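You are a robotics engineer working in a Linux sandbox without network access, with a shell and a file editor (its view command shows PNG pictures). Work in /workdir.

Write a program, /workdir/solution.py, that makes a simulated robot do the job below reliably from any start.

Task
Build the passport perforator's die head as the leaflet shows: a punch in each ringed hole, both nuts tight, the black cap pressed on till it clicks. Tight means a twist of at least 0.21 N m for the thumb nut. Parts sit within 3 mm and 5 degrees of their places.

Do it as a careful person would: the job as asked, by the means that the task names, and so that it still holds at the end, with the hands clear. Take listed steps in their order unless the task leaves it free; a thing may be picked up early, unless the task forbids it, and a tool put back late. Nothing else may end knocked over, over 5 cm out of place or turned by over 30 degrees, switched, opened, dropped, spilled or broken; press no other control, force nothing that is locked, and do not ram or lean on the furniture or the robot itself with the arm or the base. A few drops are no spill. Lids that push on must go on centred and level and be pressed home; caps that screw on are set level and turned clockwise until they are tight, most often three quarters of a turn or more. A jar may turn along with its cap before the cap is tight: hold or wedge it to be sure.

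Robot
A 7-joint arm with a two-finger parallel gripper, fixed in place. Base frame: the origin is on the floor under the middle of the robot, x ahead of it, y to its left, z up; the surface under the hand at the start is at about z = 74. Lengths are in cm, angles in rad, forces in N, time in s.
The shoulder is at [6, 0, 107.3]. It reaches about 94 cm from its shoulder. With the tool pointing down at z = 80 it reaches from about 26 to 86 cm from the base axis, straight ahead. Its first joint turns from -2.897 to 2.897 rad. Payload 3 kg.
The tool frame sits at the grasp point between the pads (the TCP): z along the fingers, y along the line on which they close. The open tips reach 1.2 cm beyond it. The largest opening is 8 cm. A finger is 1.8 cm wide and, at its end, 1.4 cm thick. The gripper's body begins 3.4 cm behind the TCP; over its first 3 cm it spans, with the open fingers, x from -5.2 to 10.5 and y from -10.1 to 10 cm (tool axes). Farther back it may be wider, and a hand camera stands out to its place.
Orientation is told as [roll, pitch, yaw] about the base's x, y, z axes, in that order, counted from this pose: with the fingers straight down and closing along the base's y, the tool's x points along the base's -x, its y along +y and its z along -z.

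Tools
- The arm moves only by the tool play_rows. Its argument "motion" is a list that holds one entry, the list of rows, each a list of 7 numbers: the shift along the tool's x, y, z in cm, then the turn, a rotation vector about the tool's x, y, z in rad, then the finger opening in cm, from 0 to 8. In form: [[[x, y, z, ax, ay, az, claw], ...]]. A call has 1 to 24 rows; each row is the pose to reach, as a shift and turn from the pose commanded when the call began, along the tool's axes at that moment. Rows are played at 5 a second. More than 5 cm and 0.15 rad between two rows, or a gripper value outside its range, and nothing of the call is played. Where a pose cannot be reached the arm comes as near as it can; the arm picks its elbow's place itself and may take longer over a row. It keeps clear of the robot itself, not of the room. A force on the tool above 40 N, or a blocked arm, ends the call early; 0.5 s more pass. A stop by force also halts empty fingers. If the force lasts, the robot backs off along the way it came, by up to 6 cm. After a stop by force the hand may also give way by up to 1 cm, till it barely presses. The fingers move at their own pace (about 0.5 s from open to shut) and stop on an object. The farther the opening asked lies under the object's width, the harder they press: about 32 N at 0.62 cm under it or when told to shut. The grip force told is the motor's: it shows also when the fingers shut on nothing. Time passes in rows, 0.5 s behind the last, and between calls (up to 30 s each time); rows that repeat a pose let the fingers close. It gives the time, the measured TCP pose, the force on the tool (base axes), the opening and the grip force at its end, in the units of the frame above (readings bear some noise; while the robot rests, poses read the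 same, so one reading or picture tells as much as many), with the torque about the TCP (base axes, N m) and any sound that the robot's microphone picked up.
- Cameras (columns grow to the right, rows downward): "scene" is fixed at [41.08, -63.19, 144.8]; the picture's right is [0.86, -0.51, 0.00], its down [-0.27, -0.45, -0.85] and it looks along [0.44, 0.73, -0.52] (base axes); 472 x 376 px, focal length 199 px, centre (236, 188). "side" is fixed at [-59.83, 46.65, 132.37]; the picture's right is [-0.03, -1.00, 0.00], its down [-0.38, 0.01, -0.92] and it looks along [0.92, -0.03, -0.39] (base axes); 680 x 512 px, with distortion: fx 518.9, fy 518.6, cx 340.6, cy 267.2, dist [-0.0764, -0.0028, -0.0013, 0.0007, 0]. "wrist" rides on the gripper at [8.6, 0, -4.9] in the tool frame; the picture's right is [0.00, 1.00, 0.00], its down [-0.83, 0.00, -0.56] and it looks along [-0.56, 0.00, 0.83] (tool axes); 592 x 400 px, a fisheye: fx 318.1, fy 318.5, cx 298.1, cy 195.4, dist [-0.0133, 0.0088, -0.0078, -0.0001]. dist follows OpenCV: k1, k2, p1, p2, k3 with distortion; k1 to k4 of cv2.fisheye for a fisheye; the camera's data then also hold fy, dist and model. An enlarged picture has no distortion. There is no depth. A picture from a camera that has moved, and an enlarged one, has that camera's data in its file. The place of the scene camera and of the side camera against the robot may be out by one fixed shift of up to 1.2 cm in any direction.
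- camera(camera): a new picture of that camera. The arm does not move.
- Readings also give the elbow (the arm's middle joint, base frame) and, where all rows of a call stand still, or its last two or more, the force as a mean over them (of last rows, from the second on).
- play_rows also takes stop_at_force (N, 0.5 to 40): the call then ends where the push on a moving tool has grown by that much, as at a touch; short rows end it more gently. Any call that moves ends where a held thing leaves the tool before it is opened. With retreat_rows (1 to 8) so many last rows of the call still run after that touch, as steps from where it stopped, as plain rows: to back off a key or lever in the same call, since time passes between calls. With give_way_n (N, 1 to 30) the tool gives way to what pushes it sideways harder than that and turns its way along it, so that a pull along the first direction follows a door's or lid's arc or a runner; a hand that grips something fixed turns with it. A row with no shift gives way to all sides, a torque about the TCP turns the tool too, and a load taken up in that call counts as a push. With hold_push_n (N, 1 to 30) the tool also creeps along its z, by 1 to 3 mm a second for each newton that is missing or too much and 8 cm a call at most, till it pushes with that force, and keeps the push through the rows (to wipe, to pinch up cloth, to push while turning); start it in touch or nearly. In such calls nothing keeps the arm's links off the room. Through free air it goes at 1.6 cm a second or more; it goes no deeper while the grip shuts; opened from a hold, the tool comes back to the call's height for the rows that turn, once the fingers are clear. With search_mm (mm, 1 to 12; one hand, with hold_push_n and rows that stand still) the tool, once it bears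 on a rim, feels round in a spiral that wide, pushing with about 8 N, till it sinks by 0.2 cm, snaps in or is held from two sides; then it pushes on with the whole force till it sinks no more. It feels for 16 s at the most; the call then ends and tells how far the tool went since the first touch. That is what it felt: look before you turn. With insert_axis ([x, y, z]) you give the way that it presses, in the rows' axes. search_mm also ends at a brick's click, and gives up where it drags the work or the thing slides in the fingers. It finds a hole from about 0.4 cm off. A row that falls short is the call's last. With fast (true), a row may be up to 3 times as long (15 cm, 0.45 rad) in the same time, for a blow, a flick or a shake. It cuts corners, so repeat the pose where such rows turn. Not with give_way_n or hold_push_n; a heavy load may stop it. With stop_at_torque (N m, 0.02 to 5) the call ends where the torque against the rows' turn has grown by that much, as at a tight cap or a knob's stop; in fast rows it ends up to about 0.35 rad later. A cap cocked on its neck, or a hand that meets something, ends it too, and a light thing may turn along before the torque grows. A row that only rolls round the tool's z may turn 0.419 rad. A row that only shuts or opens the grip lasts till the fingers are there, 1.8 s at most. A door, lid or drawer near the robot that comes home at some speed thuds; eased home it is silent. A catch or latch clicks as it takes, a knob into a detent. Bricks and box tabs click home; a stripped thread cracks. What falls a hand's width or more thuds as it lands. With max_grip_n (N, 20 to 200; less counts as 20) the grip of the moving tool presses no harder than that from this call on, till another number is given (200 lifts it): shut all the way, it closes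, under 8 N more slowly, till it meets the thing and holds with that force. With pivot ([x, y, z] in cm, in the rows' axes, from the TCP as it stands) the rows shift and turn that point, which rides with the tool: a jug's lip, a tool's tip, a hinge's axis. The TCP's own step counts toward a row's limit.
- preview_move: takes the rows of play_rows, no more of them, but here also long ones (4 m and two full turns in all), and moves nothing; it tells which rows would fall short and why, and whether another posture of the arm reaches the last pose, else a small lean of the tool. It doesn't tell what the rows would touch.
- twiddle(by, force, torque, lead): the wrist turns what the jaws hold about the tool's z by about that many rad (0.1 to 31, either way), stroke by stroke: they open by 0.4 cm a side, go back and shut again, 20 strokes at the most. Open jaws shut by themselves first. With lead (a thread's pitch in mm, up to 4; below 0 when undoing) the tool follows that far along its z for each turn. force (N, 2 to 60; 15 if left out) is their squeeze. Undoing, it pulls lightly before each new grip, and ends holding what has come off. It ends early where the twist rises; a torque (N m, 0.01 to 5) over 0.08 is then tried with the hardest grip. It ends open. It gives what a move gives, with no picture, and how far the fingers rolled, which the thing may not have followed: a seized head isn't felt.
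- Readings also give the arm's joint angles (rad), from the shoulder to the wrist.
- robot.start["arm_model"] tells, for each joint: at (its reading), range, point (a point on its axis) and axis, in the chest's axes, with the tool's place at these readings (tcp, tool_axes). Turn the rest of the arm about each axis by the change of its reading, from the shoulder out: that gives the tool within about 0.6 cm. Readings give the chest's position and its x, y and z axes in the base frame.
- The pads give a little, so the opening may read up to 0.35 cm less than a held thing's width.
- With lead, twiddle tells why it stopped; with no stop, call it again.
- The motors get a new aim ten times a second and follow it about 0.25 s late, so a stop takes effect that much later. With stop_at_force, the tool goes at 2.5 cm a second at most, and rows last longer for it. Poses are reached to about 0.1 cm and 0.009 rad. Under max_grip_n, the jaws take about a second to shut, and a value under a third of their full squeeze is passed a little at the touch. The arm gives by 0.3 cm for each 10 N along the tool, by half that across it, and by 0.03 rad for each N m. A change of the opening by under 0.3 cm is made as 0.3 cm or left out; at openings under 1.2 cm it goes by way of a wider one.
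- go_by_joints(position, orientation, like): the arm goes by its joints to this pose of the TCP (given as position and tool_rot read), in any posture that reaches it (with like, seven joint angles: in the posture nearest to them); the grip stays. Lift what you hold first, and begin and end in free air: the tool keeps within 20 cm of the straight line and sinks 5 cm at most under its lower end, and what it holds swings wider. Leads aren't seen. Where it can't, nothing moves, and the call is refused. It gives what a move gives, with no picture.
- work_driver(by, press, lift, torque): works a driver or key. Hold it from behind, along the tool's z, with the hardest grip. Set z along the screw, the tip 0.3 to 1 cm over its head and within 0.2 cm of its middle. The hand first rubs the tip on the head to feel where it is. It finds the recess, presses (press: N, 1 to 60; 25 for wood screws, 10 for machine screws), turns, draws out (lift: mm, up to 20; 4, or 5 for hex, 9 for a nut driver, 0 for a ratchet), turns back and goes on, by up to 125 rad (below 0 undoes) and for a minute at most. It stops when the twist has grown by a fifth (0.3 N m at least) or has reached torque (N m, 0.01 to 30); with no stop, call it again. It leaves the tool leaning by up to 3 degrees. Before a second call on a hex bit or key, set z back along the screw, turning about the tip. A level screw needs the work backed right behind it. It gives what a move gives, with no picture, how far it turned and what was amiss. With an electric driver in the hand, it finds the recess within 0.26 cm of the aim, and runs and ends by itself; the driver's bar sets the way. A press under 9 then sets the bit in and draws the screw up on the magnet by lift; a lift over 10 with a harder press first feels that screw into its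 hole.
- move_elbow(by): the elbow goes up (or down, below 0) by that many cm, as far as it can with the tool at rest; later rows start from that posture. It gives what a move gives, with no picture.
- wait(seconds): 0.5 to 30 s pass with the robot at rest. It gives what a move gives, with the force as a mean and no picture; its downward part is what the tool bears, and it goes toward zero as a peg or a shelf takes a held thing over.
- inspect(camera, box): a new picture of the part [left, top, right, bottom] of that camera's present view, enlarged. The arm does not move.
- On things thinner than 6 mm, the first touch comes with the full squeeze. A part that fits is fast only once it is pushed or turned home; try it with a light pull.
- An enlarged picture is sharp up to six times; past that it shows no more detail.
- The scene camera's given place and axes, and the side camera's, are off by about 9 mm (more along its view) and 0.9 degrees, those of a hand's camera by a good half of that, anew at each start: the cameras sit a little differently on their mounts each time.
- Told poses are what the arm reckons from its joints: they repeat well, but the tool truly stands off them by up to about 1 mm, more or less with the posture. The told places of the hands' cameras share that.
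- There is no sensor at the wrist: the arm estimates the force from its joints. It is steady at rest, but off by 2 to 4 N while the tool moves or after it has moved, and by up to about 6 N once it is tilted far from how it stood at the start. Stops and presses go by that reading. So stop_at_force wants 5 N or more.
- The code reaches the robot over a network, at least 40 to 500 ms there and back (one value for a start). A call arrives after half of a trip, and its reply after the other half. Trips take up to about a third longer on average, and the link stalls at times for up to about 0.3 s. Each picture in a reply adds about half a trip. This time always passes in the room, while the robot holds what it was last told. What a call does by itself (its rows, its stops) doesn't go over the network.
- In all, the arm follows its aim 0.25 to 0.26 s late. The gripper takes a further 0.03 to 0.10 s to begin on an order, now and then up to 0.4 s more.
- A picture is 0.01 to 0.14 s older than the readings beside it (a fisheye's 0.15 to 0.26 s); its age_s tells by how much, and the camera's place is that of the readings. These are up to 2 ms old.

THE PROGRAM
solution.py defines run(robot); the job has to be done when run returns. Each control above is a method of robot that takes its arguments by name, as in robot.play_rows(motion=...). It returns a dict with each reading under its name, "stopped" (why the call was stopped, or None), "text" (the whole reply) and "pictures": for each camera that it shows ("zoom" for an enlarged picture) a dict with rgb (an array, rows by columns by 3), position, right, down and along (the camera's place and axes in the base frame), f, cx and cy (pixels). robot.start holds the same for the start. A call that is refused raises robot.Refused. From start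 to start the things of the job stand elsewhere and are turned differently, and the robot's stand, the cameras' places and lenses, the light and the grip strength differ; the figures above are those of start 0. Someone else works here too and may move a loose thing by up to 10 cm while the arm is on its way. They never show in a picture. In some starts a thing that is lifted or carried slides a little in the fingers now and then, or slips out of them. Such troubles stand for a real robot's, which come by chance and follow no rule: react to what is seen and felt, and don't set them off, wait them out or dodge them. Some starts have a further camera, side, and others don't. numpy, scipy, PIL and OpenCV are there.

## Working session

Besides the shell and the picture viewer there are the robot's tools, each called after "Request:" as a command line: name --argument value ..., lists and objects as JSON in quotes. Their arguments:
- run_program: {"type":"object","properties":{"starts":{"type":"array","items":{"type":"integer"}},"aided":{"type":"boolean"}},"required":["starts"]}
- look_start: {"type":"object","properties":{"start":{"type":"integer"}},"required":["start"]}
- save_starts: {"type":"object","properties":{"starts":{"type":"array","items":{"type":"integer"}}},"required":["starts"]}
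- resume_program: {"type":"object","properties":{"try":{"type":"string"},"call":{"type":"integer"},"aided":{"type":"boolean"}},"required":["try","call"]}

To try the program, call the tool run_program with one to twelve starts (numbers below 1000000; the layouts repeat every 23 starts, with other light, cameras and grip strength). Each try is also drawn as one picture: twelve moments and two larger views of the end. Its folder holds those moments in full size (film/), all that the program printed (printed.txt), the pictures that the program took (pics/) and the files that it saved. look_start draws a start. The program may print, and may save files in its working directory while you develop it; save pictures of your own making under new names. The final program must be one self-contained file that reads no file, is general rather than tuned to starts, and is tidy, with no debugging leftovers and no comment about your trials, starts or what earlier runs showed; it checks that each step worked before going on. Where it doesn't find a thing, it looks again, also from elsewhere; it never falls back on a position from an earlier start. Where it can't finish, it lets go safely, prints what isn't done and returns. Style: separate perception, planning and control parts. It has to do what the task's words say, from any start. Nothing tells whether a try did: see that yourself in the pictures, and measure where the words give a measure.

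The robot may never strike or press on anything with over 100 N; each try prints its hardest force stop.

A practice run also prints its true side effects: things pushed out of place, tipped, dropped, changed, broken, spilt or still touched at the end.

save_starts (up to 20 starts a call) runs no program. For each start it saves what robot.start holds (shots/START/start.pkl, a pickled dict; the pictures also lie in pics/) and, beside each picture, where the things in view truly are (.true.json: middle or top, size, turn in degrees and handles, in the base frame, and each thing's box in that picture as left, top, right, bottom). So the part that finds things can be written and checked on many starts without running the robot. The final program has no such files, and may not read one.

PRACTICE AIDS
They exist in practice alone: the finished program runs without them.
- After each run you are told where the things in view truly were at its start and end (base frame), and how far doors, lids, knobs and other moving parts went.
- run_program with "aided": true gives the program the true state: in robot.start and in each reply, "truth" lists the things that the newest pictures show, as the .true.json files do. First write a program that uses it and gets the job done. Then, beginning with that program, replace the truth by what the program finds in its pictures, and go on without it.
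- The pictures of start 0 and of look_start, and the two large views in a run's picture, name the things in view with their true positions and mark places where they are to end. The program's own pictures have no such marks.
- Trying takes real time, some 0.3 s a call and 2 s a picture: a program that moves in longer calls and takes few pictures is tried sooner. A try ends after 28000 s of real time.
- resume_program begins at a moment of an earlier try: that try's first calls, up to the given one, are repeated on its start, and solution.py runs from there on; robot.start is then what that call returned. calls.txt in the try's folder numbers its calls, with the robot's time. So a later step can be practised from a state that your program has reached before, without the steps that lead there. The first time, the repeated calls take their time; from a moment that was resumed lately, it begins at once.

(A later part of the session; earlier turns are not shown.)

```bash
cd /workdir && ls && wc -l src/* && cat dev/cfg.json
```

```text
dev
pics
runs
shots
solution.py
src
start0
tmp
    6 src/00_head.py
  109 src/10_geometry.py
  241 src/20_parts.py
  131 src/30_views.py
  176 src/35_fit.py
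   98 src/40_detect.py
  227 src/45_scene.py
   86 src/50_kinematics.py
  289 src/55_plan.py
  125 src/60_arm.py
  443 src/70_job.py
 1931 total
{"drop":{"punch":0.5,"spring":0.5,"thumb nut":0.0,"cap":0,"die plate":0.15,"punch holder":0.15,"backing plate":0.3},"stop":14}
```

```bash
cd /workdir && cat src/00_head.py src/10_geometry.py src/20_parts.py
```

```text
"""Builds the passport perforator's die head.

Perception fits models of the parts to the wrist camera's pictures, planning finds grasps and
paths that keep clear of the other things, and control carries the leaflet's steps out and
checks each of them.
"""
import itertools
from dataclasses import dataclass
from functools import partial

import cv2
import numpy as np
from scipy.linalg import block_diag
from scipy.ndimage import gaussian_filter1d, maximum_filter
from scipy.optimize import least_squares
from scipy.spatial import ConvexHull, cKDTree
from scipy.spatial.transform import Rotation

# =====================================================================================
# Geometry (cm, rad)
# =====================================================================================

UP = np.array([0.0, 0.0, 1.0])
FINGERS_DOWN = np.diag([-1.0, 1.0, -1.0])


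def turn(vector):
    """The rotation matrix of a rotation vector."""
    return cv2.Rodrigues(np.asarray(vector, float))[0]


def turn_vector(matrix):
    return Rotation.from_matrix(matrix).as_rotvec()


def unit(vectors):
    return vectors / (np.linalg.norm(vectors, axis=-1, keepdims=True) + 1e-12)


def wrap(angle, middle=0.0, period=2 * np.pi):
    return (angle - middle + period / 2) % period - period / 2 + middle


class Pose:
    """A rigid transform; calling it maps points."""

    def __init__(self, p=(0, 0, 0), R=None):
        self.p = np.array(p, float)
        self.R = np.eye(3) if R is None else np.array(R, float)

    @classmethod
    def of(cls, vector):
        """From a shift and a rotation vector."""
        return cls(vector[:3], turn(vector[3:6]))

    @classmethod
    def level(cls, x, y, z, yaw=0.0):
        return cls((x, y, z), turn(yaw * UP))

    def __matmul__(self, other):
        return Pose(self(other.p), self.R @ other.R)

    def __call__(self, points):
        return np.asarray(points) @ self.R.T + self.p

    def inverse(self):
        return Pose(-self.R.T @ self.p, self.R.T)

    def squared(self):
        """With the rounding errors taken out of its axes."""
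        return Pose(self.p, Rotation.from_matrix(self.R).as_matrix())

    def shifted(self, shift):
        return Pose(self.p + shift, self.R)

    def raised(self, height):
        return self.shifted(height * UP)

    def nudged(self, vector):
        """Shifted and turned about its own origin, along the parent frame's axes."""
        return Pose(self.p + vector[:3], turn(vector[3:6]) @ self.R)

    def toward(self, other, share):
        step = np.r_[other.p - self.p, turn_vector(other.R @ self.R.T)]
        return self.nudged(step * share)

    def distance(self, other):
        return np.linalg.norm(self.p - other.p)

    def angle(self, other):
        return np.arccos(np.clip((np.trace(self.R.T @ other.R) - 1) / 2, -1, 1))

    @property
    def yaw(self):
        return np.arctan2(self.R[1, 0], self.R[0, 0])

    @property
    def tilt(self):
        return np.arccos(np.clip(self.R[2, 2], -1, 1))


def hand_axes(yaw, pitch=0.0, roll=0.0):
    """Tool axes; at yaw 0 the camera is on the -x side, and a pitch above 0 lifts it."""
    return turn(yaw * UP) @ turn((roll, pitch, 0)) @ FINGERS_DOWN


def hand_yaw(axes):
    return np.arctan2(-axes[1, 0] - axes[0, 1], axes[1, 1] - axes[0, 0])


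def hand_angles(axes):
    """Yaw, pitch and roll of tool axes: the inverse of hand_axes."""
    yaw = hand_yaw(axes)
    roll, pitch, _ = turn_vector(turn(-yaw * UP) @ axes @ FINGERS_DOWN)
    return yaw, pitch, roll
# =====================================================================================
# The parts and the hand: solids for planning, edges for seeing
# =====================================================================================

TABLE = 74.0


def crossing(points, rays, axis, low, high):
    """Where rays enter and leave the layer between two values of one coordinate."""
    slope = np.where(abs(rays[:, axis]) < 1e-9, 1e-9, rays[:, axis])
    a, b = (low - points[:, axis]) / slope, (high - points[:, axis]) / slope
    return np.minimum(a, b), np.maximum(a, b)


class Box:
    """A solid with faces along the axes."""

    def __init__(self, xs, ys, zs):
        self.low, self.high = np.sort([xs, ys, zs], axis=1).T.astype(float)

    def grown(self, margin):
        return Box(*np.c_[self.low - margin, self.high + margin])

    def corners(self):
        return np.array(list(itertools.product(*zip(self.low, self.high))))

    def surface(self, spacing):
        ticks = [np.linspace(a, b, int((b - a) / spacing) + 2) for a, b in zip(self.low, self.high)]
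        grid = np.stack(np.meshgrid(*ticks), -1).reshape(-1, 3)
        return grid[((grid == self.low) | (grid == self.high)).any(1)]

    def distance(self, points):
        return np.linalg.norm(np.maximum(np.maximum(self.low - points, points - self.high), 0), axis=-1)

    def blocks(self, points, rays, margin):
        layers = np.array([crossing(points, rays, k, self.low[k] - margin, self.high[k] + margin) for k in range(3)])
        return np.maximum(layers[:, 0].max(0), 0) < np.minimum(layers[:, 1].min(0), 1)

    def silhouette(self, eye):
        return []


class Cylinder:
    """An upright solid cylinder."""

    def __init__(self, radius, bottom, top, x=0.0, y=0.0):
        self.radius, self.bottom, self.top, self.centre = radius, bottom, top, np.array([x, y])

    def surface(self, spacing):
        rings = [(self.radius, z) for z in np.linspace(self.bottom, self.top, int((self.top - self.bottom) / spacing) + 2)]
        rings += [(r, z) for r in np.arange(0, self.radius, spacing) for z in (self.bottom, self.top)]
        return np.vstack([circle(r, z, *self.centre, count=int(9 * r / spacing) + 2)[0] for r, z in rings])

    def distance(self, points):
        outward = np.linalg.norm(points[..., :2] - self.centre, axis=-1) - self.radius
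        upward = np.maximum(self.bottom - points[..., 2], points[..., 2] - self.top)
        return np.hypot(np.maximum(outward, 0), np.maximum(upward, 0))

    def blocks(self, points, rays, margin):
        enter, leave = crossing(points, rays, 2, self.bottom - margin, self.top + margin)
        off, flat = points[:, :2] - self.centre, rays[:, :2]
        a, b = (flat * flat).sum(1) + 1e-12, (off * flat).sum(1)
        root = np.sqrt(np.maximum(b * b - a * ((off * off).sum(1) - (self.radius + margin) ** 2), 0))
        return np.maximum(np.maximum(enter, (-b - root) / a), 0) < np.minimum(np.minimum(leave, (root - b) / a), 1)

    def silhouette(self, eye):
        off = eye[:2] - self.centre
        side = np.arccos(min(1, self.radius / (np.linalg.norm(off) + 1e-9)))
        lines = []
        for angle in np.arctan2(off[1], off[0]) + np.array([-side, side]):
            x, y = self.centre + self.radius * np.array([np.cos(angle), np.sin(angle)])
            lines.append(line((x, y, self.bottom), (x, y, self.top), 0.16))
        return lines


def circle(radius, z, x=0.0, y=0.0, count=None):
    """Points on a level circle, and its direction at each."""
    angles = np.linspace(0, 2 * np.pi, count or int(8 + 24 * radius), endpoint=False)
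    cos, sin = np.cos(angles), np.sin(angles)
    return np.c_[x + radius * cos, y + radius * sin, z + 0 * cos], np.c_[-sin, cos, 0 * cos]


def line(start, end, spacing=0.4):
    """Points on a line, and its direction at each."""
    start, span = np.array(start, float), np.subtract(end, start)
    count = int(np.linalg.norm(span) / spacing) + 1
    return start + span * (np.arange(count)[:, None] + 0.5) / count, np.tile(unit(span), (count, 1))


def rectangle(half_x, half_y, z, x=0.0, y=0.0):
    corners = [(x + i * half_x, y + j * half_y, z) for i, j in ((1, 1), (-1, 1), (-1, -1), (1, -1))]
    return [line(corners[k - 1], corners[k]) for k in range(4)]


def joined(curves):
    return np.vstack([points for points, _ in curves]), np.vstack([ways for _, ways in curves])


class Shape:
    """A kind of thing, with its origin in the middle of its underside.

    `top` are the edges that show from above, `edges` the further ones; `paint` tells how well
    colours suit it, as a number from 0 to 1.
    """

    def __init__(self, name, solids, top=(), edges=(), paint=None, spacing=0.4, count=1):
        self.name, self.solids, self.paint, self.count = name, solids, paint, count
        self.top, self.edges = list(top), list(top) + list(edges)
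        self.cloud = np.vstack([solid.surface(spacing) for solid in solids])
        self.bounds = Box(*np.c_[self.cloud.min(0), self.cloud.max(0)])
        self.height = self.bounds.high[2]
        self.radius = np.linalg.norm(self.cloud[:, :2], axis=1).max()
        self.round = all(isinstance(solid, Cylinder) for solid in solids)

    def blocks(self, points, eye, margin):
        return np.any([solid.blocks(points, eye - points, margin) for solid in self.solids], axis=0)

    def outline(self, eye):
        """The edge points that show from an eye, and the edges' directions."""
        points, ways = joined(self.edges + [curve for solid in self.solids for curve in solid.silhouette(eye)])
        seen = ~self.blocks(points, eye, -0.012)
        return points[seen], ways[seen]


@dataclass(eq=False)
class Thing:
    shape: Shape
    pose: Pose

    @property
    def middle(self):
        return self.pose(UP * self.shape.height / 2)

    def cloud(self):
        return self.pose(self.shape.cloud)

    def hides(self, points, eye, margin=-0.012):
        back = self.pose.inverse()
        return self.shape.blocks(back(points), back(eye), margin)


class Group:
    """Things that move as one, seen as one shape with the origin of the first."""

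    name, paint, round = "stack", None, False

    def __init__(self, things):
        self.members = [Thing(thing.shape, things[0].pose.inverse() @ thing.pose) for thing in things]
        self.radius, self.height = things[0].shape.radius, things[0].shape.height

    def outline(self, eye):
        curves = [(member.pose, member.shape.outline(member.pose.inverse()(eye))) for member in self.members]
        points, ways = joined([(pose(points), ways @ pose.R.T) for pose, (points, ways) in curves])
        seen = ~np.any([member.hides(points, eye) for member in self.members], axis=0)
        return points[seen], ways[seen]


def ramp(value, low, high):
    return np.clip((value - low) / (high - low), 0, 1)


def painted(*colour, gloss=0.0):
    """Tells how well colours match this one, in light or in shade; a glossy one varies more in brightness."""
    def match(rgb):
        ratios = np.log((rgb + 8.0) / (np.array(colour) + 8.0))
        return ramp(np.ptp(ratios, axis=-1), 0.6, 0.3) * ramp(abs(ratios.mean(-1)) - gloss, 0.8, 0.45)
    return match


TABLE_COLOUR = (200, 175, 135)
POSTS = (-7.0, 7.0)
POST_TOP = 9.0
PLATE_LENGTH, PLATE_WIDTH = 16.6, 5.6
HOLES = [(2.1 * i, 1.8 * j) for i in range(-2, 3) for j in (-1, 0, 1)]
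RINGED_HOLES = [(2.1 * i, 1.8 * j) for i in range(-2, 3) for j in (-1, 0, 1) if (i + j) % 2]


def plate(name, thickness, paint, top=(), edges=(), solids=()):
    half_x, half_y = PLATE_LENGTH / 2, PLATE_WIDTH / 2
    top = [*rectangle(half_x, half_y, thickness), *(circle(0.445, thickness, x) for x in POSTS), *top]
    body = Box((-half_x, half_x), (-half_y, half_y), (0, thickness))
    return Shape(name, [body, *solids], top, [*rectangle(half_x, half_y, 0), *edges], paint)


SHOE = Shape("die shoe",
             [Box((-8.97, 8.97), (-3.97, 3.97), (0, 1.8)), *(Cylinder(0.39, 1.8, 8.85, x) for x in POSTS)],
             rectangle(8.97, 3.97, 1.8),
             [*rectangle(8.97, 3.97, 0), *(circle(r, z, x) for x in POSTS for r, z in ((0.39, 1.8), (0.39, 8.85), (0.3, POST_TOP)))],
             painted(119, 113, 105))
DIE_PLATE = plate("die plate", 0.6, painted(54, 61, 77), [circle(0.325, 0.6, *hole) for hole in HOLES])
HOLDER = plate("punch holder", 1.0, painted(212, 156, 60),
               [circle(0.754 if hole in RINGED_HOLES else 0.325, 1.0, *hole) for hole in HOLES],
               [circle(r, 1.0, *hole) for hole in RINGED_HOLES for r in (0.325, 0.462)])
BACKING_PLATE = plate("backing plate", 0.6, painted(82, 152, 83), edges=[circle(0.8, 0.6), circle(0.8, 1.55), circle(0.65, 1.7)],
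                      solids=[Cylinder(0.8, 0.6, 1.55)])
SPRING = Shape("spring", [Cylinder(1.0, 0, 2.5)], [circle(1.0, 2.5), circle(0.45, 2.5)], [circle(1.0, 0), circle(0.45, 0)],
               painted(186, 72, 58), count=2)
PUNCH = Shape("punch", [Cylinder(0.3, 0, 2.8), Cylinder(0.64, 2.8, 3.8)], [circle(0.62, 3.8)], [circle(0.64, 2.8)], count=8)
NUT = Shape("thumb nut", [Cylinder(0.8, 0, 0.5), Cylinder(1.39, 0.5, 1.5)], [circle(1.39, 1.5), circle(0.425, 1.5)],
            [circle(1.39, 0.5), circle(0.8, 0), circle(0.425, 0)], painted(150, 108, 36, gloss=0.45), count=2)
CAP = Shape("cap", [Cylinder(1.4, 0, 1.6), Cylinder(0.6, 1.6, 1.9)], [circle(1.4, 1.6)], [circle(1.4, 0)], painted(73, 66, 60))

BLOCK = Shape("punch block", [Box((-7.2, 7.2), (-3.6, 3.6), (0, 2.4))],
              [*rectangle(7.2, 3.6, 2.4), *(circle(0.33, 2.4, x, y) for x in (-5.4, -1.8, 1.8, 5.4) for y in (-2, 2))],
              rectangle(7.2, 3.6, 0), painted(74, 68, 64), 0.6)
REST = Shape("plate rest",
             [*(Box((x - 0.6, x + 0.6), (-12.5, 12.5), (0, 1.4)) for x in (-6.2, 6.2)),
              *(Box((-5.6, 5.6), (y - 0.8, y + 0.8), (0, 0.6)) for y in (-10.5, 10.5))],
             [*rectangle(0.6, 12.5, 1.4, -6.2), *rectangle(0.6, 12.5, 1.4, 6.2),
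              *rectangle(5.6, 0.8, 0.6, 0, -10.5), *rectangle(5.6, 0.8, 0.6, 0, 10.5)])
LEAFLET_LEAN = np.radians(30)
LEAFLET = Shape("leaflet", [Box((-21, 21), (0, 0.4), (0.5, 30.5))], [],
                [line((-21, 0, 0.5), (21, 0, 0.5), 1), *(line((x, 0, 0.5), (x, 0, 24), 0.5) for x in (-21, 21))], spacing=1.2)

PLATES = (DIE_PLATE, HOLDER, BACKING_PLATE)
SMALL_PARTS = (SPRING, NUT, CAP, PUNCH)

CAMERA_PLACE = np.array([8.6, 0, -4.9])
CAMERA_AHEAD = np.array([-0.5625, 0, 0.8268])
CAMERA_SLANT = 0.597


def finger_boxes(gap):
    """The fingers in the tool's frame at an opening; the tips come first."""
    steps = [(0.9, 0.0, 1.45, -0.6, 1.2), (1.0, 0.3, 2.0, -1.4, -0.6), (1.1, 0.3, 2.8, -3.4, -1.4)]
    return [Box((-half, half), (side * (gap / 2 + inner), side * (gap / 2 + outer)), (top, bottom))
            for half, inner, outer, top, bottom in steps for side in (-1, 1)]


def finger_fronts(gap):
    """The edges that the finger tips turn to the camera, in the tool's frame."""
    ends = [((0.1, 0.93), (0.85, 0.93)), ((0.92, -0.4), (0.92, 0.85)), ((1.415, -0.4), (1.415, 0.7))]
    edges = [line(*((0.958, side * (gap / 2 + y), z) for y, z in pair), 0.12) for pair in ends for side in (-1, 1)]
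    return Shape("fingers", finger_boxes(gap)[:2], edges)


HAND_BOXES = [Box((-2.2, 2.2), (-10.2, 10.2), (-5.2, -3.4)), Box((-3.3, 3.3), (-10.4, 10.4), (-10.6, -5.2)),
              Box((-5.3, -3.0), (-3.5, 3.5), (-10.6, -5.6)), Box((7.2, 11.4), (-2.2, 2.2), (-9.2, -4.4)),
              Box((3.0, 10.0), (-2.0, 2.0), (-12.0, -7.0)), Box((-5.5, 5.5), (-5.5, 5.5), (-27.0, -10.6))]
```

```bash
cd /workdir && cat src/30_views.py src/35_fit.py src/40_detect.py
```

```text
# =====================================================================================
# Perception
# =====================================================================================


class Mount:
    """Where the wrist camera sits on the tool, and the factors that take out its colour cast."""

    def __init__(self, tool, picture):
        axes = np.array([picture["right"], picture["down"], picture["along"]]).T
        self.nominal = tool.inverse() @ Pose(picture["position"], Rotation.from_matrix(axes).as_matrix())
        self.pose = self.nominal
        self.lens = Lens(picture)
        self.balance = np.ones(3, np.float32)


class Lens:
    """Maps between a picture's pixels and directions in the camera's frame."""

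    def __init__(self, picture):
        self.focal = np.array([picture["f"], picture.get("fy", picture["f"])])
        self.centre = np.array([picture["cx"], picture["cy"]])
        self.size = np.array(picture["rgb"].shape[1::-1])
        self.fisheye = np.array(picture["dist"]) if picture.get("model") == "fisheye" else None

    def pixels(self, points):
        side, depth = points[..., :2], points[..., 2:]
        if self.fisheye is None:
            return side / np.maximum(depth, 1e-3) * self.focal + self.centre
        radius = np.hypot(side[..., :1], side[..., 1:]) + 1e-9
        angle = np.minimum(np.arctan2(radius, depth), 1.4)
        bent = angle * np.polyval([*self.fisheye[::-1], 1], angle * angle)
        return side * (bent / radius) * self.focal + self.centre

    def rays(self, pixels):
        flat = (pixels - self.centre) / self.focal
        if self.fisheye is not None:
            flat = cv2.fisheye.undistortPoints(flat[None], np.eye(3), self.fisheye)[0]
        return unit(np.c_[flat, np.ones(len(flat))])

    def covers(self, pixels, border=3):
        return ((pixels >= border) & (pixels < self.size - 1 - border)).all(-1)


class Outlook:
    """What the wrist camera can see from a pose of the hand, past the fingers and their load."""

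    def __init__(self, tool, gap, mount, load=None):
        self.tool, self.gap, self.mount, self.lens = tool, gap, mount, mount.lens
        self.carried = [Thing(load.thing.shape, tool @ load.grip)] if load else []

    @property
    def camera(self):
        return self.tool @ self.mount.pose

    def pixels(self, points):
        return self.lens.pixels(self.camera.inverse()(points))

    def shows(self, points, shape=None):
        """Which points are in the picture; a load doesn't hide those of its own shape."""
        local = self.tool.inverse()(points)
        hidden = [box.blocks(local, self.mount.pose.p - local, -0.03) for box in finger_boxes(self.gap) + HAND_BOXES[:1]]
        hidden += [thing.hides(points, self.camera.p, 0.08) for thing in self.carried if thing.shape is not shape]
        return self.lens.covers(self.pixels(points)) & ~np.any(hidden, axis=0)


class View(Outlook):
    """An outlook with its picture."""

    def __init__(self, picture, *outlook):
        super().__init__(*outlook)
        self.rgb = np.ascontiguousarray(picture["rgb"])
        self.lens = Lens(picture)

    def uncovered(self, things=()):
        """A mask of the pixels that neither the hand nor the things cover."""
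        mask = np.ones(self.rgb.shape[:2], np.uint8)
        fingers = [self.tool(box.grown(0.25).surface(0.5)) for box in finger_boxes(self.gap)]
        for cloud in fingers + [thing.cloud() for thing in [*things, *self.carried]]:
            ahead = cloud[unit(cloud - self.camera.p) @ self.camera.R[:, 2] > 0.3]
            if len(ahead):
                cv2.fillConvexPoly(mask, cv2.convexHull(self.pixels(ahead).astype(np.int32)), 0)
        return mask


def match_features(views):
    """Rays to the same spots in pairs of views: the two views' numbers and the two rays."""
    sift, matcher = cv2.SIFT_create(500, contrastThreshold=0.02), cv2.BFMatcher()
    found = []
    for view in views:
        keys, looks = sift.detectAndCompute(view.rgb, view.uncovered())
        found.append((view.lens.rays(np.array([key.pt for key in keys]) - 0.25), looks) if len(keys) > 8 else None)
    matches = []
    for i, j in itertools.combinations(range(len(views)), 2):
        if found[i] and found[j] and 5 < views[i].camera.distance(views[j].camera) < 36:
            pairs = matcher.knnMatch(found[i][1], found[j][1], k=2)
            matches += [(i, j, *found[i][0][best.queryIdx], *found[j][0][best.trainIdx])
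                        for best, second in pairs if best.distance < 0.7 * second.distance]
    matches = np.array(matches).reshape(-1, 8)
    return matches[:, 0].astype(int), matches[:, 1].astype(int), matches[:, 2:5], matches[:, 5:]


def calibrate(mount, views):
    """Sets the mount so that matched rays meet, those to the floor at its height; returns the spots where they do."""
    first, second, first_rays, second_rays = match_features(views)

    def triangulate(change):
        cameras = [view.tool @ mount.nominal @ Pose.of(change) for view in views]
        places, axes = np.array([c.p for c in cameras]), np.array([c.R for c in cameras])
        a = np.einsum("nij,nj->ni", axes[first], first_rays)
        b = np.einsum("nij,nj->ni", axes[second], second_rays)
        base, normal = places[second] - places[first], np.cross(a, b)
        spread = np.hypot(*(np.linalg.norm(np.cross(base, ray), axis=1) for ray in (a, b)))
        depth = (np.cross(base, b) * normal).sum(1) / (normal * normal).sum(1)
        miss = (base * normal).sum(1) / spread * mount.lens.focal[0]
        return miss, depth, places[first] + a * depth[:, None]

    def errors(change):
        miss, _, spots = triangulate(change)
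        return np.r_[miss[use], 0.35 * spots[on_floor, 2], 0.3 * change / doubt]

    change = np.zeros(6)
    doubt = np.array([1, 1, 1, 0.02, 0.02, 0.02])
    for scale in (4.0, 1.2, 0.5):
        miss, depth, spots = triangulate(change)
        use = (abs(miss) < 4 * scale) & (depth > 5)
        on_floor = use & (abs(spots[:, 2]) < 3 + 2 * scale)
        change = least_squares(errors, change, loss="cauchy", f_scale=scale, x_scale=doubt).x
    mount.pose = mount.nominal @ Pose.of(change)
    miss, depth, spots = triangulate(change)
    return spots[(abs(miss) < 0.8) & (depth > 5)]
def edge_field(rgb):
    """For each pixel, how clearly an edge runs there: the doubled angle's cosine and sine."""
    smooth = cv2.GaussianBlur(rgb.astype(np.float32), (0, 0), 0.7)
    dx, dy = (cv2.Sobel(smooth, -1, *order, scale=1 / 8) for order in ((1, 0), (0, 1)))
    total = np.ones((1, 3), np.float32)
    xx, yy, xy = (cv2.transform(product, total) for product in (dx * dx, dy * dy, dx * dy))
    level = 2 * cv2.GaussianBlur(xx + yy, (0, 0), 2.0) + 12.0
    return cv2.merge([(xx - yy) / level, 2 * xy / level])


def sample(image, pixels, method=cv2.INTER_LINEAR):
    """The image's values at a table of pixels."""
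    return cv2.remap(image, pixels.astype(np.float32), None, method)


class Sighting:
    """A thing's edges as one view would show them, less what the hand and other things hide."""

    def __init__(self, view, shape, pose, others):
        self.view, self.pose = view, pose
        eye = view.camera.p
        points, ways = shape.outline(pose.inverse()(eye))
        world = pose(points)
        seen = view.shows(world, shape)
        for other in others:
            if other.pose.distance(pose) < other.shape.radius + shape.radius + 12:
                seen &= ~other.hides(world, eye)
        self.share = seen.mean()
        self.points = points[seen]
        self.pixels = view.pixels(world[seen])
        self.along = unit(view.pixels(pose(self.points + 0.01 * ways[seen])) - self.pixels)
        self.across = np.c_[-self.along[:, 1], self.along[:, 0]]
        self.scale = view.lens.focal[0] / np.linalg.norm(pose(UP * shape.height / 2) - eye)

    def agreement(self, shifts, turns, blur):
        """For each nudge of the pose, the summed edge response; edges are smeared by blur (cm)."""
        back = self.view.camera.inverse()
        arms = (self.points @ self.pose.R.T) @ (back.R @ turns).transpose(0, 2, 1)
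        pixels = self.view.lens.pixels(arms + back(self.pose.p + shifts)[:, None])
        low = np.clip(self.pixels.min(0) - 4 * blur * self.scale - 12, 0, None).astype(int)
        high = (self.pixels.max(0) + 4 * blur * self.scale + 12).astype(int)
        shrink = max(1, int(blur * self.scale / 1.5))
        crop = self.view.rgb[low[1]:high[1], low[0]:high[0]]
        crop = cv2.resize(crop, None, fx=1 / shrink, fy=1 / shrink, interpolation=cv2.INTER_AREA)
        smear = max(0.5, blur * self.scale / shrink)
        field = cv2.GaussianBlur(edge_field(crop), (0, 0), smear) * np.hypot(1, smear / 0.9)
        found = sample(field, (pixels - low + 0.5) / shrink - 0.5)
        x, y = self.across.T
        return np.minimum(found[..., 0] * (x * x - y * y) + found[..., 1] * (2 * x * y), 1).sum(1)

    def nearest_edges(self, reach):
        """For each point, whether the picture has an edge within reach (cm), and its pixel."""
        span = max(2.5, reach * self.scale)
        steps = np.arange(-np.ceil(span) - 3, np.ceil(span) + 3.1, 0.5)
        across = self.pixels[:, None] + steps[:, None] * self.across[:, None]
        profile = sum(sample(self.view.rgb, across + k * self.along[:, None], cv2.INTER_CUBIC).astype(np.float32)
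                      for k in (-1.5, -0.5, 0.5, 1.5)) / 4
        slope = np.linalg.norm(gaussian_filter1d(profile, 1.9, axis=1, order=1), axis=2) * 2
        before, here, after = slope[:, :-2], slope[:, 1:-1], slope[:, 2:]
        merit = ((here >= before) & (here > after) & (here > 2)) * np.sqrt(here) * np.exp(-1.4 * (steps[1:-1] / span) ** 2)
        best = np.arange(len(merit)), merit.argmax(1)
        bend = np.minimum(before[best] - 2 * here[best] + after[best], -1e-6)
        offsets = steps[1:-1][best[1]] + 0.25 * (before[best] - after[best]) / bend
        return merit[best] > 0, self.pixels + offsets[:, None] * self.across

    def equations(self, reach):
        """A row for each edge found: how its miss grows with nudges of the thing and the mount, and the miss."""
        found, edges = self.nearest_edges(reach)
        camera = self.view.camera
        local = camera.inverse()(self.pose(self.points))
        moved = np.array([self.view.lens.pixels(local + 1e-3 * axis) for axis in np.eye(3)])
        pull = ((moved - self.pixels) * self.across).sum(2).T / 1e-3
        push = pull @ camera.R.T
        misses = ((self.pixels - edges) * self.across).sum(1)
        rows = np.c_[push, np.cross(self.points @ self.pose.R.T, push), -pull, np.cross(pull, local), misses]
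        return rows[found] / (0.3 + 0.25 * reach * self.scale)


def robust_step(slopes, misses, start):
    """The step that shrinks most misses and keeps start + step small."""
    step = np.zeros(len(start))
    for _ in range(4):
        weights = 0.25 / (1 + (misses + slopes @ step) ** 2)
        weighted = slopes.T * weights
        step = -np.linalg.solve(weighted @ slopes + np.eye(len(start)), weighted @ misses + start)
    return step


class Matcher:
    """Fits a shape to views.

    A doubt is six spreads: shifts and turns along the given axes, about a pivot that lies by
    the given offset from the thing's origin.
    """

    def __init__(self, shape, views, others=(), axes=np.eye(3), pivot=np.zeros(3)):
        self.shape, self.views, self.others = shape, views, others
        self.axes = np.kron(np.eye(2), axes)
        self.axes[:3, 3:] = np.cross(pivot, axes.T).T

    def sightings(self, pose):
        middle = pose(UP * self.shape.height / 2)
        near = [view for view in self.views
                if view.lens.covers(view.pixels(middle), -self.shape.radius * view.lens.focal[0] / view.camera.distance(pose))]
        found = [Sighting(view, self.shape, pose, self.others) for view in near]
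        found = sorted((s for s in found if len(s.points) > 7), key=lambda s: -s.scale * s.share)
        return found[:7]

    def support(self, pose):
        """How much of the outline the views bear out, from about 0 to 1."""
        sightings = self.sightings(pose)
        total = sum(s.agreement(np.zeros((1, 3)), np.eye(3)[None], 0.03)[0] for s in sightings)
        return total / (sum(len(s.points) for s in sightings) + 5)

    def paint(self, pose):
        """How well the colour of the thing's upper face suits it."""
        if self.shape.paint is None:
            return 1.0
        points = joined(self.shape.top[:4 if not self.shape.round else 1])[0]
        points = pose(points * [0.85, 0.85, 1])
        colours = [sample(s.view.rgb, s.view.pixels(points)[None])[0] for s in self.sightings(pose)]
        return float(np.mean(self.shape.paint(np.vstack(colours) * self.views[0].mount.balance))) if colours else 0.0

    def search(self, pose, doubt, tries=400):
        """The best pose within a few doubts: rounds of ever closer random nudges."""
        random = np.random.default_rng(0)
        doubt = np.array(doubt, float)
        lever = max(self.shape.radius, self.shape.height / 2)
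        size = max(doubt[:3].max(), lever * doubt[3:].max() / 2)
        best, share = np.zeros((1, 6)), 1.0
        while share * size > 0.05:
            centre = pose.nudged(self.axes @ best[0])
            sightings = self.sightings(centre)
            nudges = np.vstack([best, best[np.arange(tries) % len(best)] + random.normal(size=(tries, 6)) * doubt * share])
            nudges = np.clip(nudges, -3 * doubt, 3 * doubt)
            relative = (nudges - best[0]) @ self.axes.T
            turns = Rotation.from_rotvec(relative[:, 3:]).as_matrix()
            score = sum((s.agreement(relative[:, :3], turns, 0.45 * share * size + 0.03) for s in sightings), np.zeros(len(nudges)))
            best = nudges[np.argsort(-score, kind="stable")[:12]]
            share *= 0.62
        return pose.nudged(self.axes @ best[0])

    def equations(self, pose, reach):
        return np.vstack([np.zeros((0, 13))] + [s.equations(reach) for s in self.sightings(pose)])

    def refine(self, pose, doubt, reaches=(0.15, 0.08, 0.04), start=None):
        """The pose that lays the outline on the nearest edges; the doubt counts from the given pose."""
        basis = self.axes * np.array(doubt, float)
        nudge = np.zeros(6)
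        if start is not None:
            nudge = np.linalg.pinv(basis) @ np.r_[start.p - pose.p, turn_vector(start.R @ pose.R.T)]
        for reach in reaches:
            rows = self.equations(pose.nudged(basis @ nudge), reach)
            nudge += robust_step(rows[:, :6] @ basis, rows[:, 12], nudge)
        return pose.nudged(basis @ nudge)

    def fit(self, pose, doubt):
        """The fitted pose and its support."""
        poses = [self.refine(pose, doubt, start=start) for start in (self.search(pose, doubt), pose)]
        return max(((pose, self.support(pose)) for pose in poses), key=lambda fit: fit[1])


def adjust(mount, views, things, doubt):
    """Corrects the mount, by the fingers and by things that stand on the table, and the things' places with it."""
    level = np.array([0.3, 0.3, 0, 0, 0, 0.03])
    fingers = finger_fronts(views[0].gap)
    for reach in (0.35, 0.25, 0.15, 0.1, 0.06):
        blocks = [Matcher(thing.shape, views, [t for t in things if t is not thing]).equations(thing.pose, reach)
                  for thing in things]
        on_hand = np.vstack([Sighting(view, fingers, view.tool, []).equations(min(reach, 0.2)) for view in views[::2]])
        rows = np.vstack(blocks + [on_hand])
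        slopes = np.c_[rows[:, 6:12] * doubt, block_diag(*(block[:, :6] * level for block in blocks), on_hand[:, :0])]
        steps = robust_step(slopes, rows[:, 12], np.zeros(slopes.shape[1])).reshape(-1, 6)
        mount.pose = mount.pose @ Pose.of(steps[0] * doubt)
        for thing, step in zip(things, steps[1:]):
            thing.pose = thing.pose.nudged(step * level)
class Overview:
    """The views laid over each other on level planes above a floor: edges at a plane's height coincide."""

    CELL = 0.2
    HEIGHTS = (0.7, 1.6, 2.45, 3.7)

    def __init__(self, views, low, high, hiding=(), floor=TABLE):
        self.origin, self.floor = np.array(low, float), floor
        self.size = tuple(int(n) for n in (np.array(high) - low) / self.CELL)
        self.edges = np.zeros((len(self.HEIGHTS), *self.size[::-1], 3), np.float32)
        self.colour = np.zeros((*self.size[::-1], 4), np.float32)
        for view in views:
            self.add(view, hiding)
        self.coverage = self.colour[..., 3]
        self.colour = self.colour[..., :3] / (self.coverage[..., None] + 1e-3) * views[0].mount.balance
        self.edges = self.edges[..., :2] / (self.edges[..., 2:] + 0.6)

    def add(self, view, hiding):
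        foot, above = view.camera.p[:2], view.camera.p[2] - self.floor
        half = 300
        cell = 1.15 * above / half
        offsets = np.stack(np.meshgrid(*[np.arange(-half, half + 1, 10) * cell] * 2), -1)
        coarse = view.pixels(np.dstack([foot + offsets, np.full(offsets.shape[:2], self.floor)]))
        grid = np.stack(np.meshgrid(*[np.arange(2 * half + 1, dtype=np.float32) / 10] * 2), -1)
        pixels = sample(coarse.astype(np.float32), grid)
        plan = sample(view.rgb, pixels, cv2.INTER_CUBIC)
        weight = cv2.erode(sample(view.uncovered(hiding), pixels, cv2.INTER_NEAREST), np.ones((9, 9), np.uint8))
        weight = weight * ramp(np.hypot(*(grid * 10 - half).T), half, 0.6 * half).astype(np.float32)
        edges = cv2.GaussianBlur(np.dstack([edge_field(plan) * weight[..., None], weight]), (0, 0), 0.7)

        def laid(image, height):
            zoom = cell * (1 - height / above) / self.CELL
            shift = (foot - self.origin) / self.CELL - zoom * half
            return cv2.warpAffine(image, np.c_[zoom * np.eye(2), shift], self.size)

        for plane, height in zip(self.edges, self.HEIGHTS):
            plane += laid(edges, height)
        self.colour += laid(np.dstack([plan * weight[..., None], weight]), 1.2)

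    def response(self, planes, curves, pose, coarseness):
        """At each cell, how well the curves' edges show, turned as in the pose and set there."""
        points, ways = joined(curves)
        points, ways = pose(points), unit((ways @ pose.R.T)[:, :2])
        levels = abs(points[:, 2:] - self.HEIGHTS).argmin(1)
        half = int(abs(points[:, :2]).max() / (self.CELL * coarseness)) + 2
        kernels = np.zeros((len(planes), 2, 2 * half + 1, 2 * half + 1), np.float32)
        cells = points[:, :2] / (self.CELL * coarseness) + half
        for corner in itertools.product((0, 1), repeat=2):
            near = np.floor(cells).astype(int) + corner
            share = (1 - abs(cells - near)).prod(1) / len(points)
            np.add.at(kernels, (levels, 0, *near.T[::-1]), share * (ways[:, 1] ** 2 - ways[:, 0] ** 2))
            np.add.at(kernels, (levels, 1, *near.T[::-1]), share * -2 * ways[:, 0] * ways[:, 1])
        return coarseness * sum(cv2.filter2D(planes[level][k], -1, kernels[level, k]) for level in set(levels) for k in (0, 1))

    def spread(self, plane, shape, pose, coarseness):
        """At each cell, a plane's mean under the shape, turned as in the pose and set there."""
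        outline = pose(shape.cloud)[:, :2] * 0.85 / (self.CELL * coarseness)
        half = int(abs(outline).max()) + 1
        kernel = np.zeros((2 * half + 1,) * 2, np.float32)
        cv2.fillConvexPoly(kernel, cv2.convexHull(np.rint(outline + half).astype(np.int32)), 1)
        return cv2.filter2D(plane, -1, kernel / kernel.sum())

    def candidates(self, shape, postures, count, taken, table):
        """The likeliest poses of a shape in any of the postures, over the table and away from things already found."""
        coarseness = 1 if shape.radius < 3 else 2
        unexplained = 1 - self.footprints(taken)
        planes = [[shrunk(plane[..., k] * unexplained, coarseness) for k in (0, 1)] for plane in self.edges]
        paint = shape.paint and shape.paint(shrunk(self.colour, coarseness)).astype(np.float32)
        best, choice = -1, 0
        for k, (pose, curves) in enumerate(postures):
            score = self.response(planes, curves, pose, coarseness)
            if shape.paint:
                score *= 0.15 + 0.85 * self.spread(paint, shape, pose, coarseness)
            choice, best = np.where(score > best, k, choice), np.maximum(score, best)
        rows, columns = np.nonzero((best == maximum_filter(best, 7)) & (best > 0.02))
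        places = self.origin + (np.c_[columns, rows] * coarseness + (coarseness - 1) / 2) * self.CELL
        order = [k for k in np.argsort(-best[rows, columns]) if table.inset(places[k]) > -1.5][:count]
        return [postures[choice[rows[k], columns[k]]][0].shifted((*places[k], self.floor)) for k in order]

    def table_colour(self):
        """The colour of the table top, which is the large bright area."""
        colours = self.colour[self.coverage > 0.5]
        brightness = colours.sum(1)
        return np.median(colours[brightness > np.percentile(brightness, 70)], axis=0)

    def footprints(self, things):
        """A mask of the cells where the things rise over the floor."""
        mask = np.zeros(self.size[::-1], np.float32)
        for points in (thing.pose(solid.surface(0.6)) for thing in things for solid in thing.shape.solids):
            if points[:, 2].max() > self.floor + 0.3:
                cv2.fillConvexPoly(mask, cv2.convexHull(np.rint((points[:, :2] - self.origin) / self.CELL).astype(np.int32)), 1)
        return cv2.dilate(mask, np.ones((3, 3), np.uint8))


def shrunk(image, factor):
    return image if factor == 1 else cv2.resize(image, None, fx=1 / factor, fy=1 / factor, interpolation=cv2.INTER_AREA)
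```

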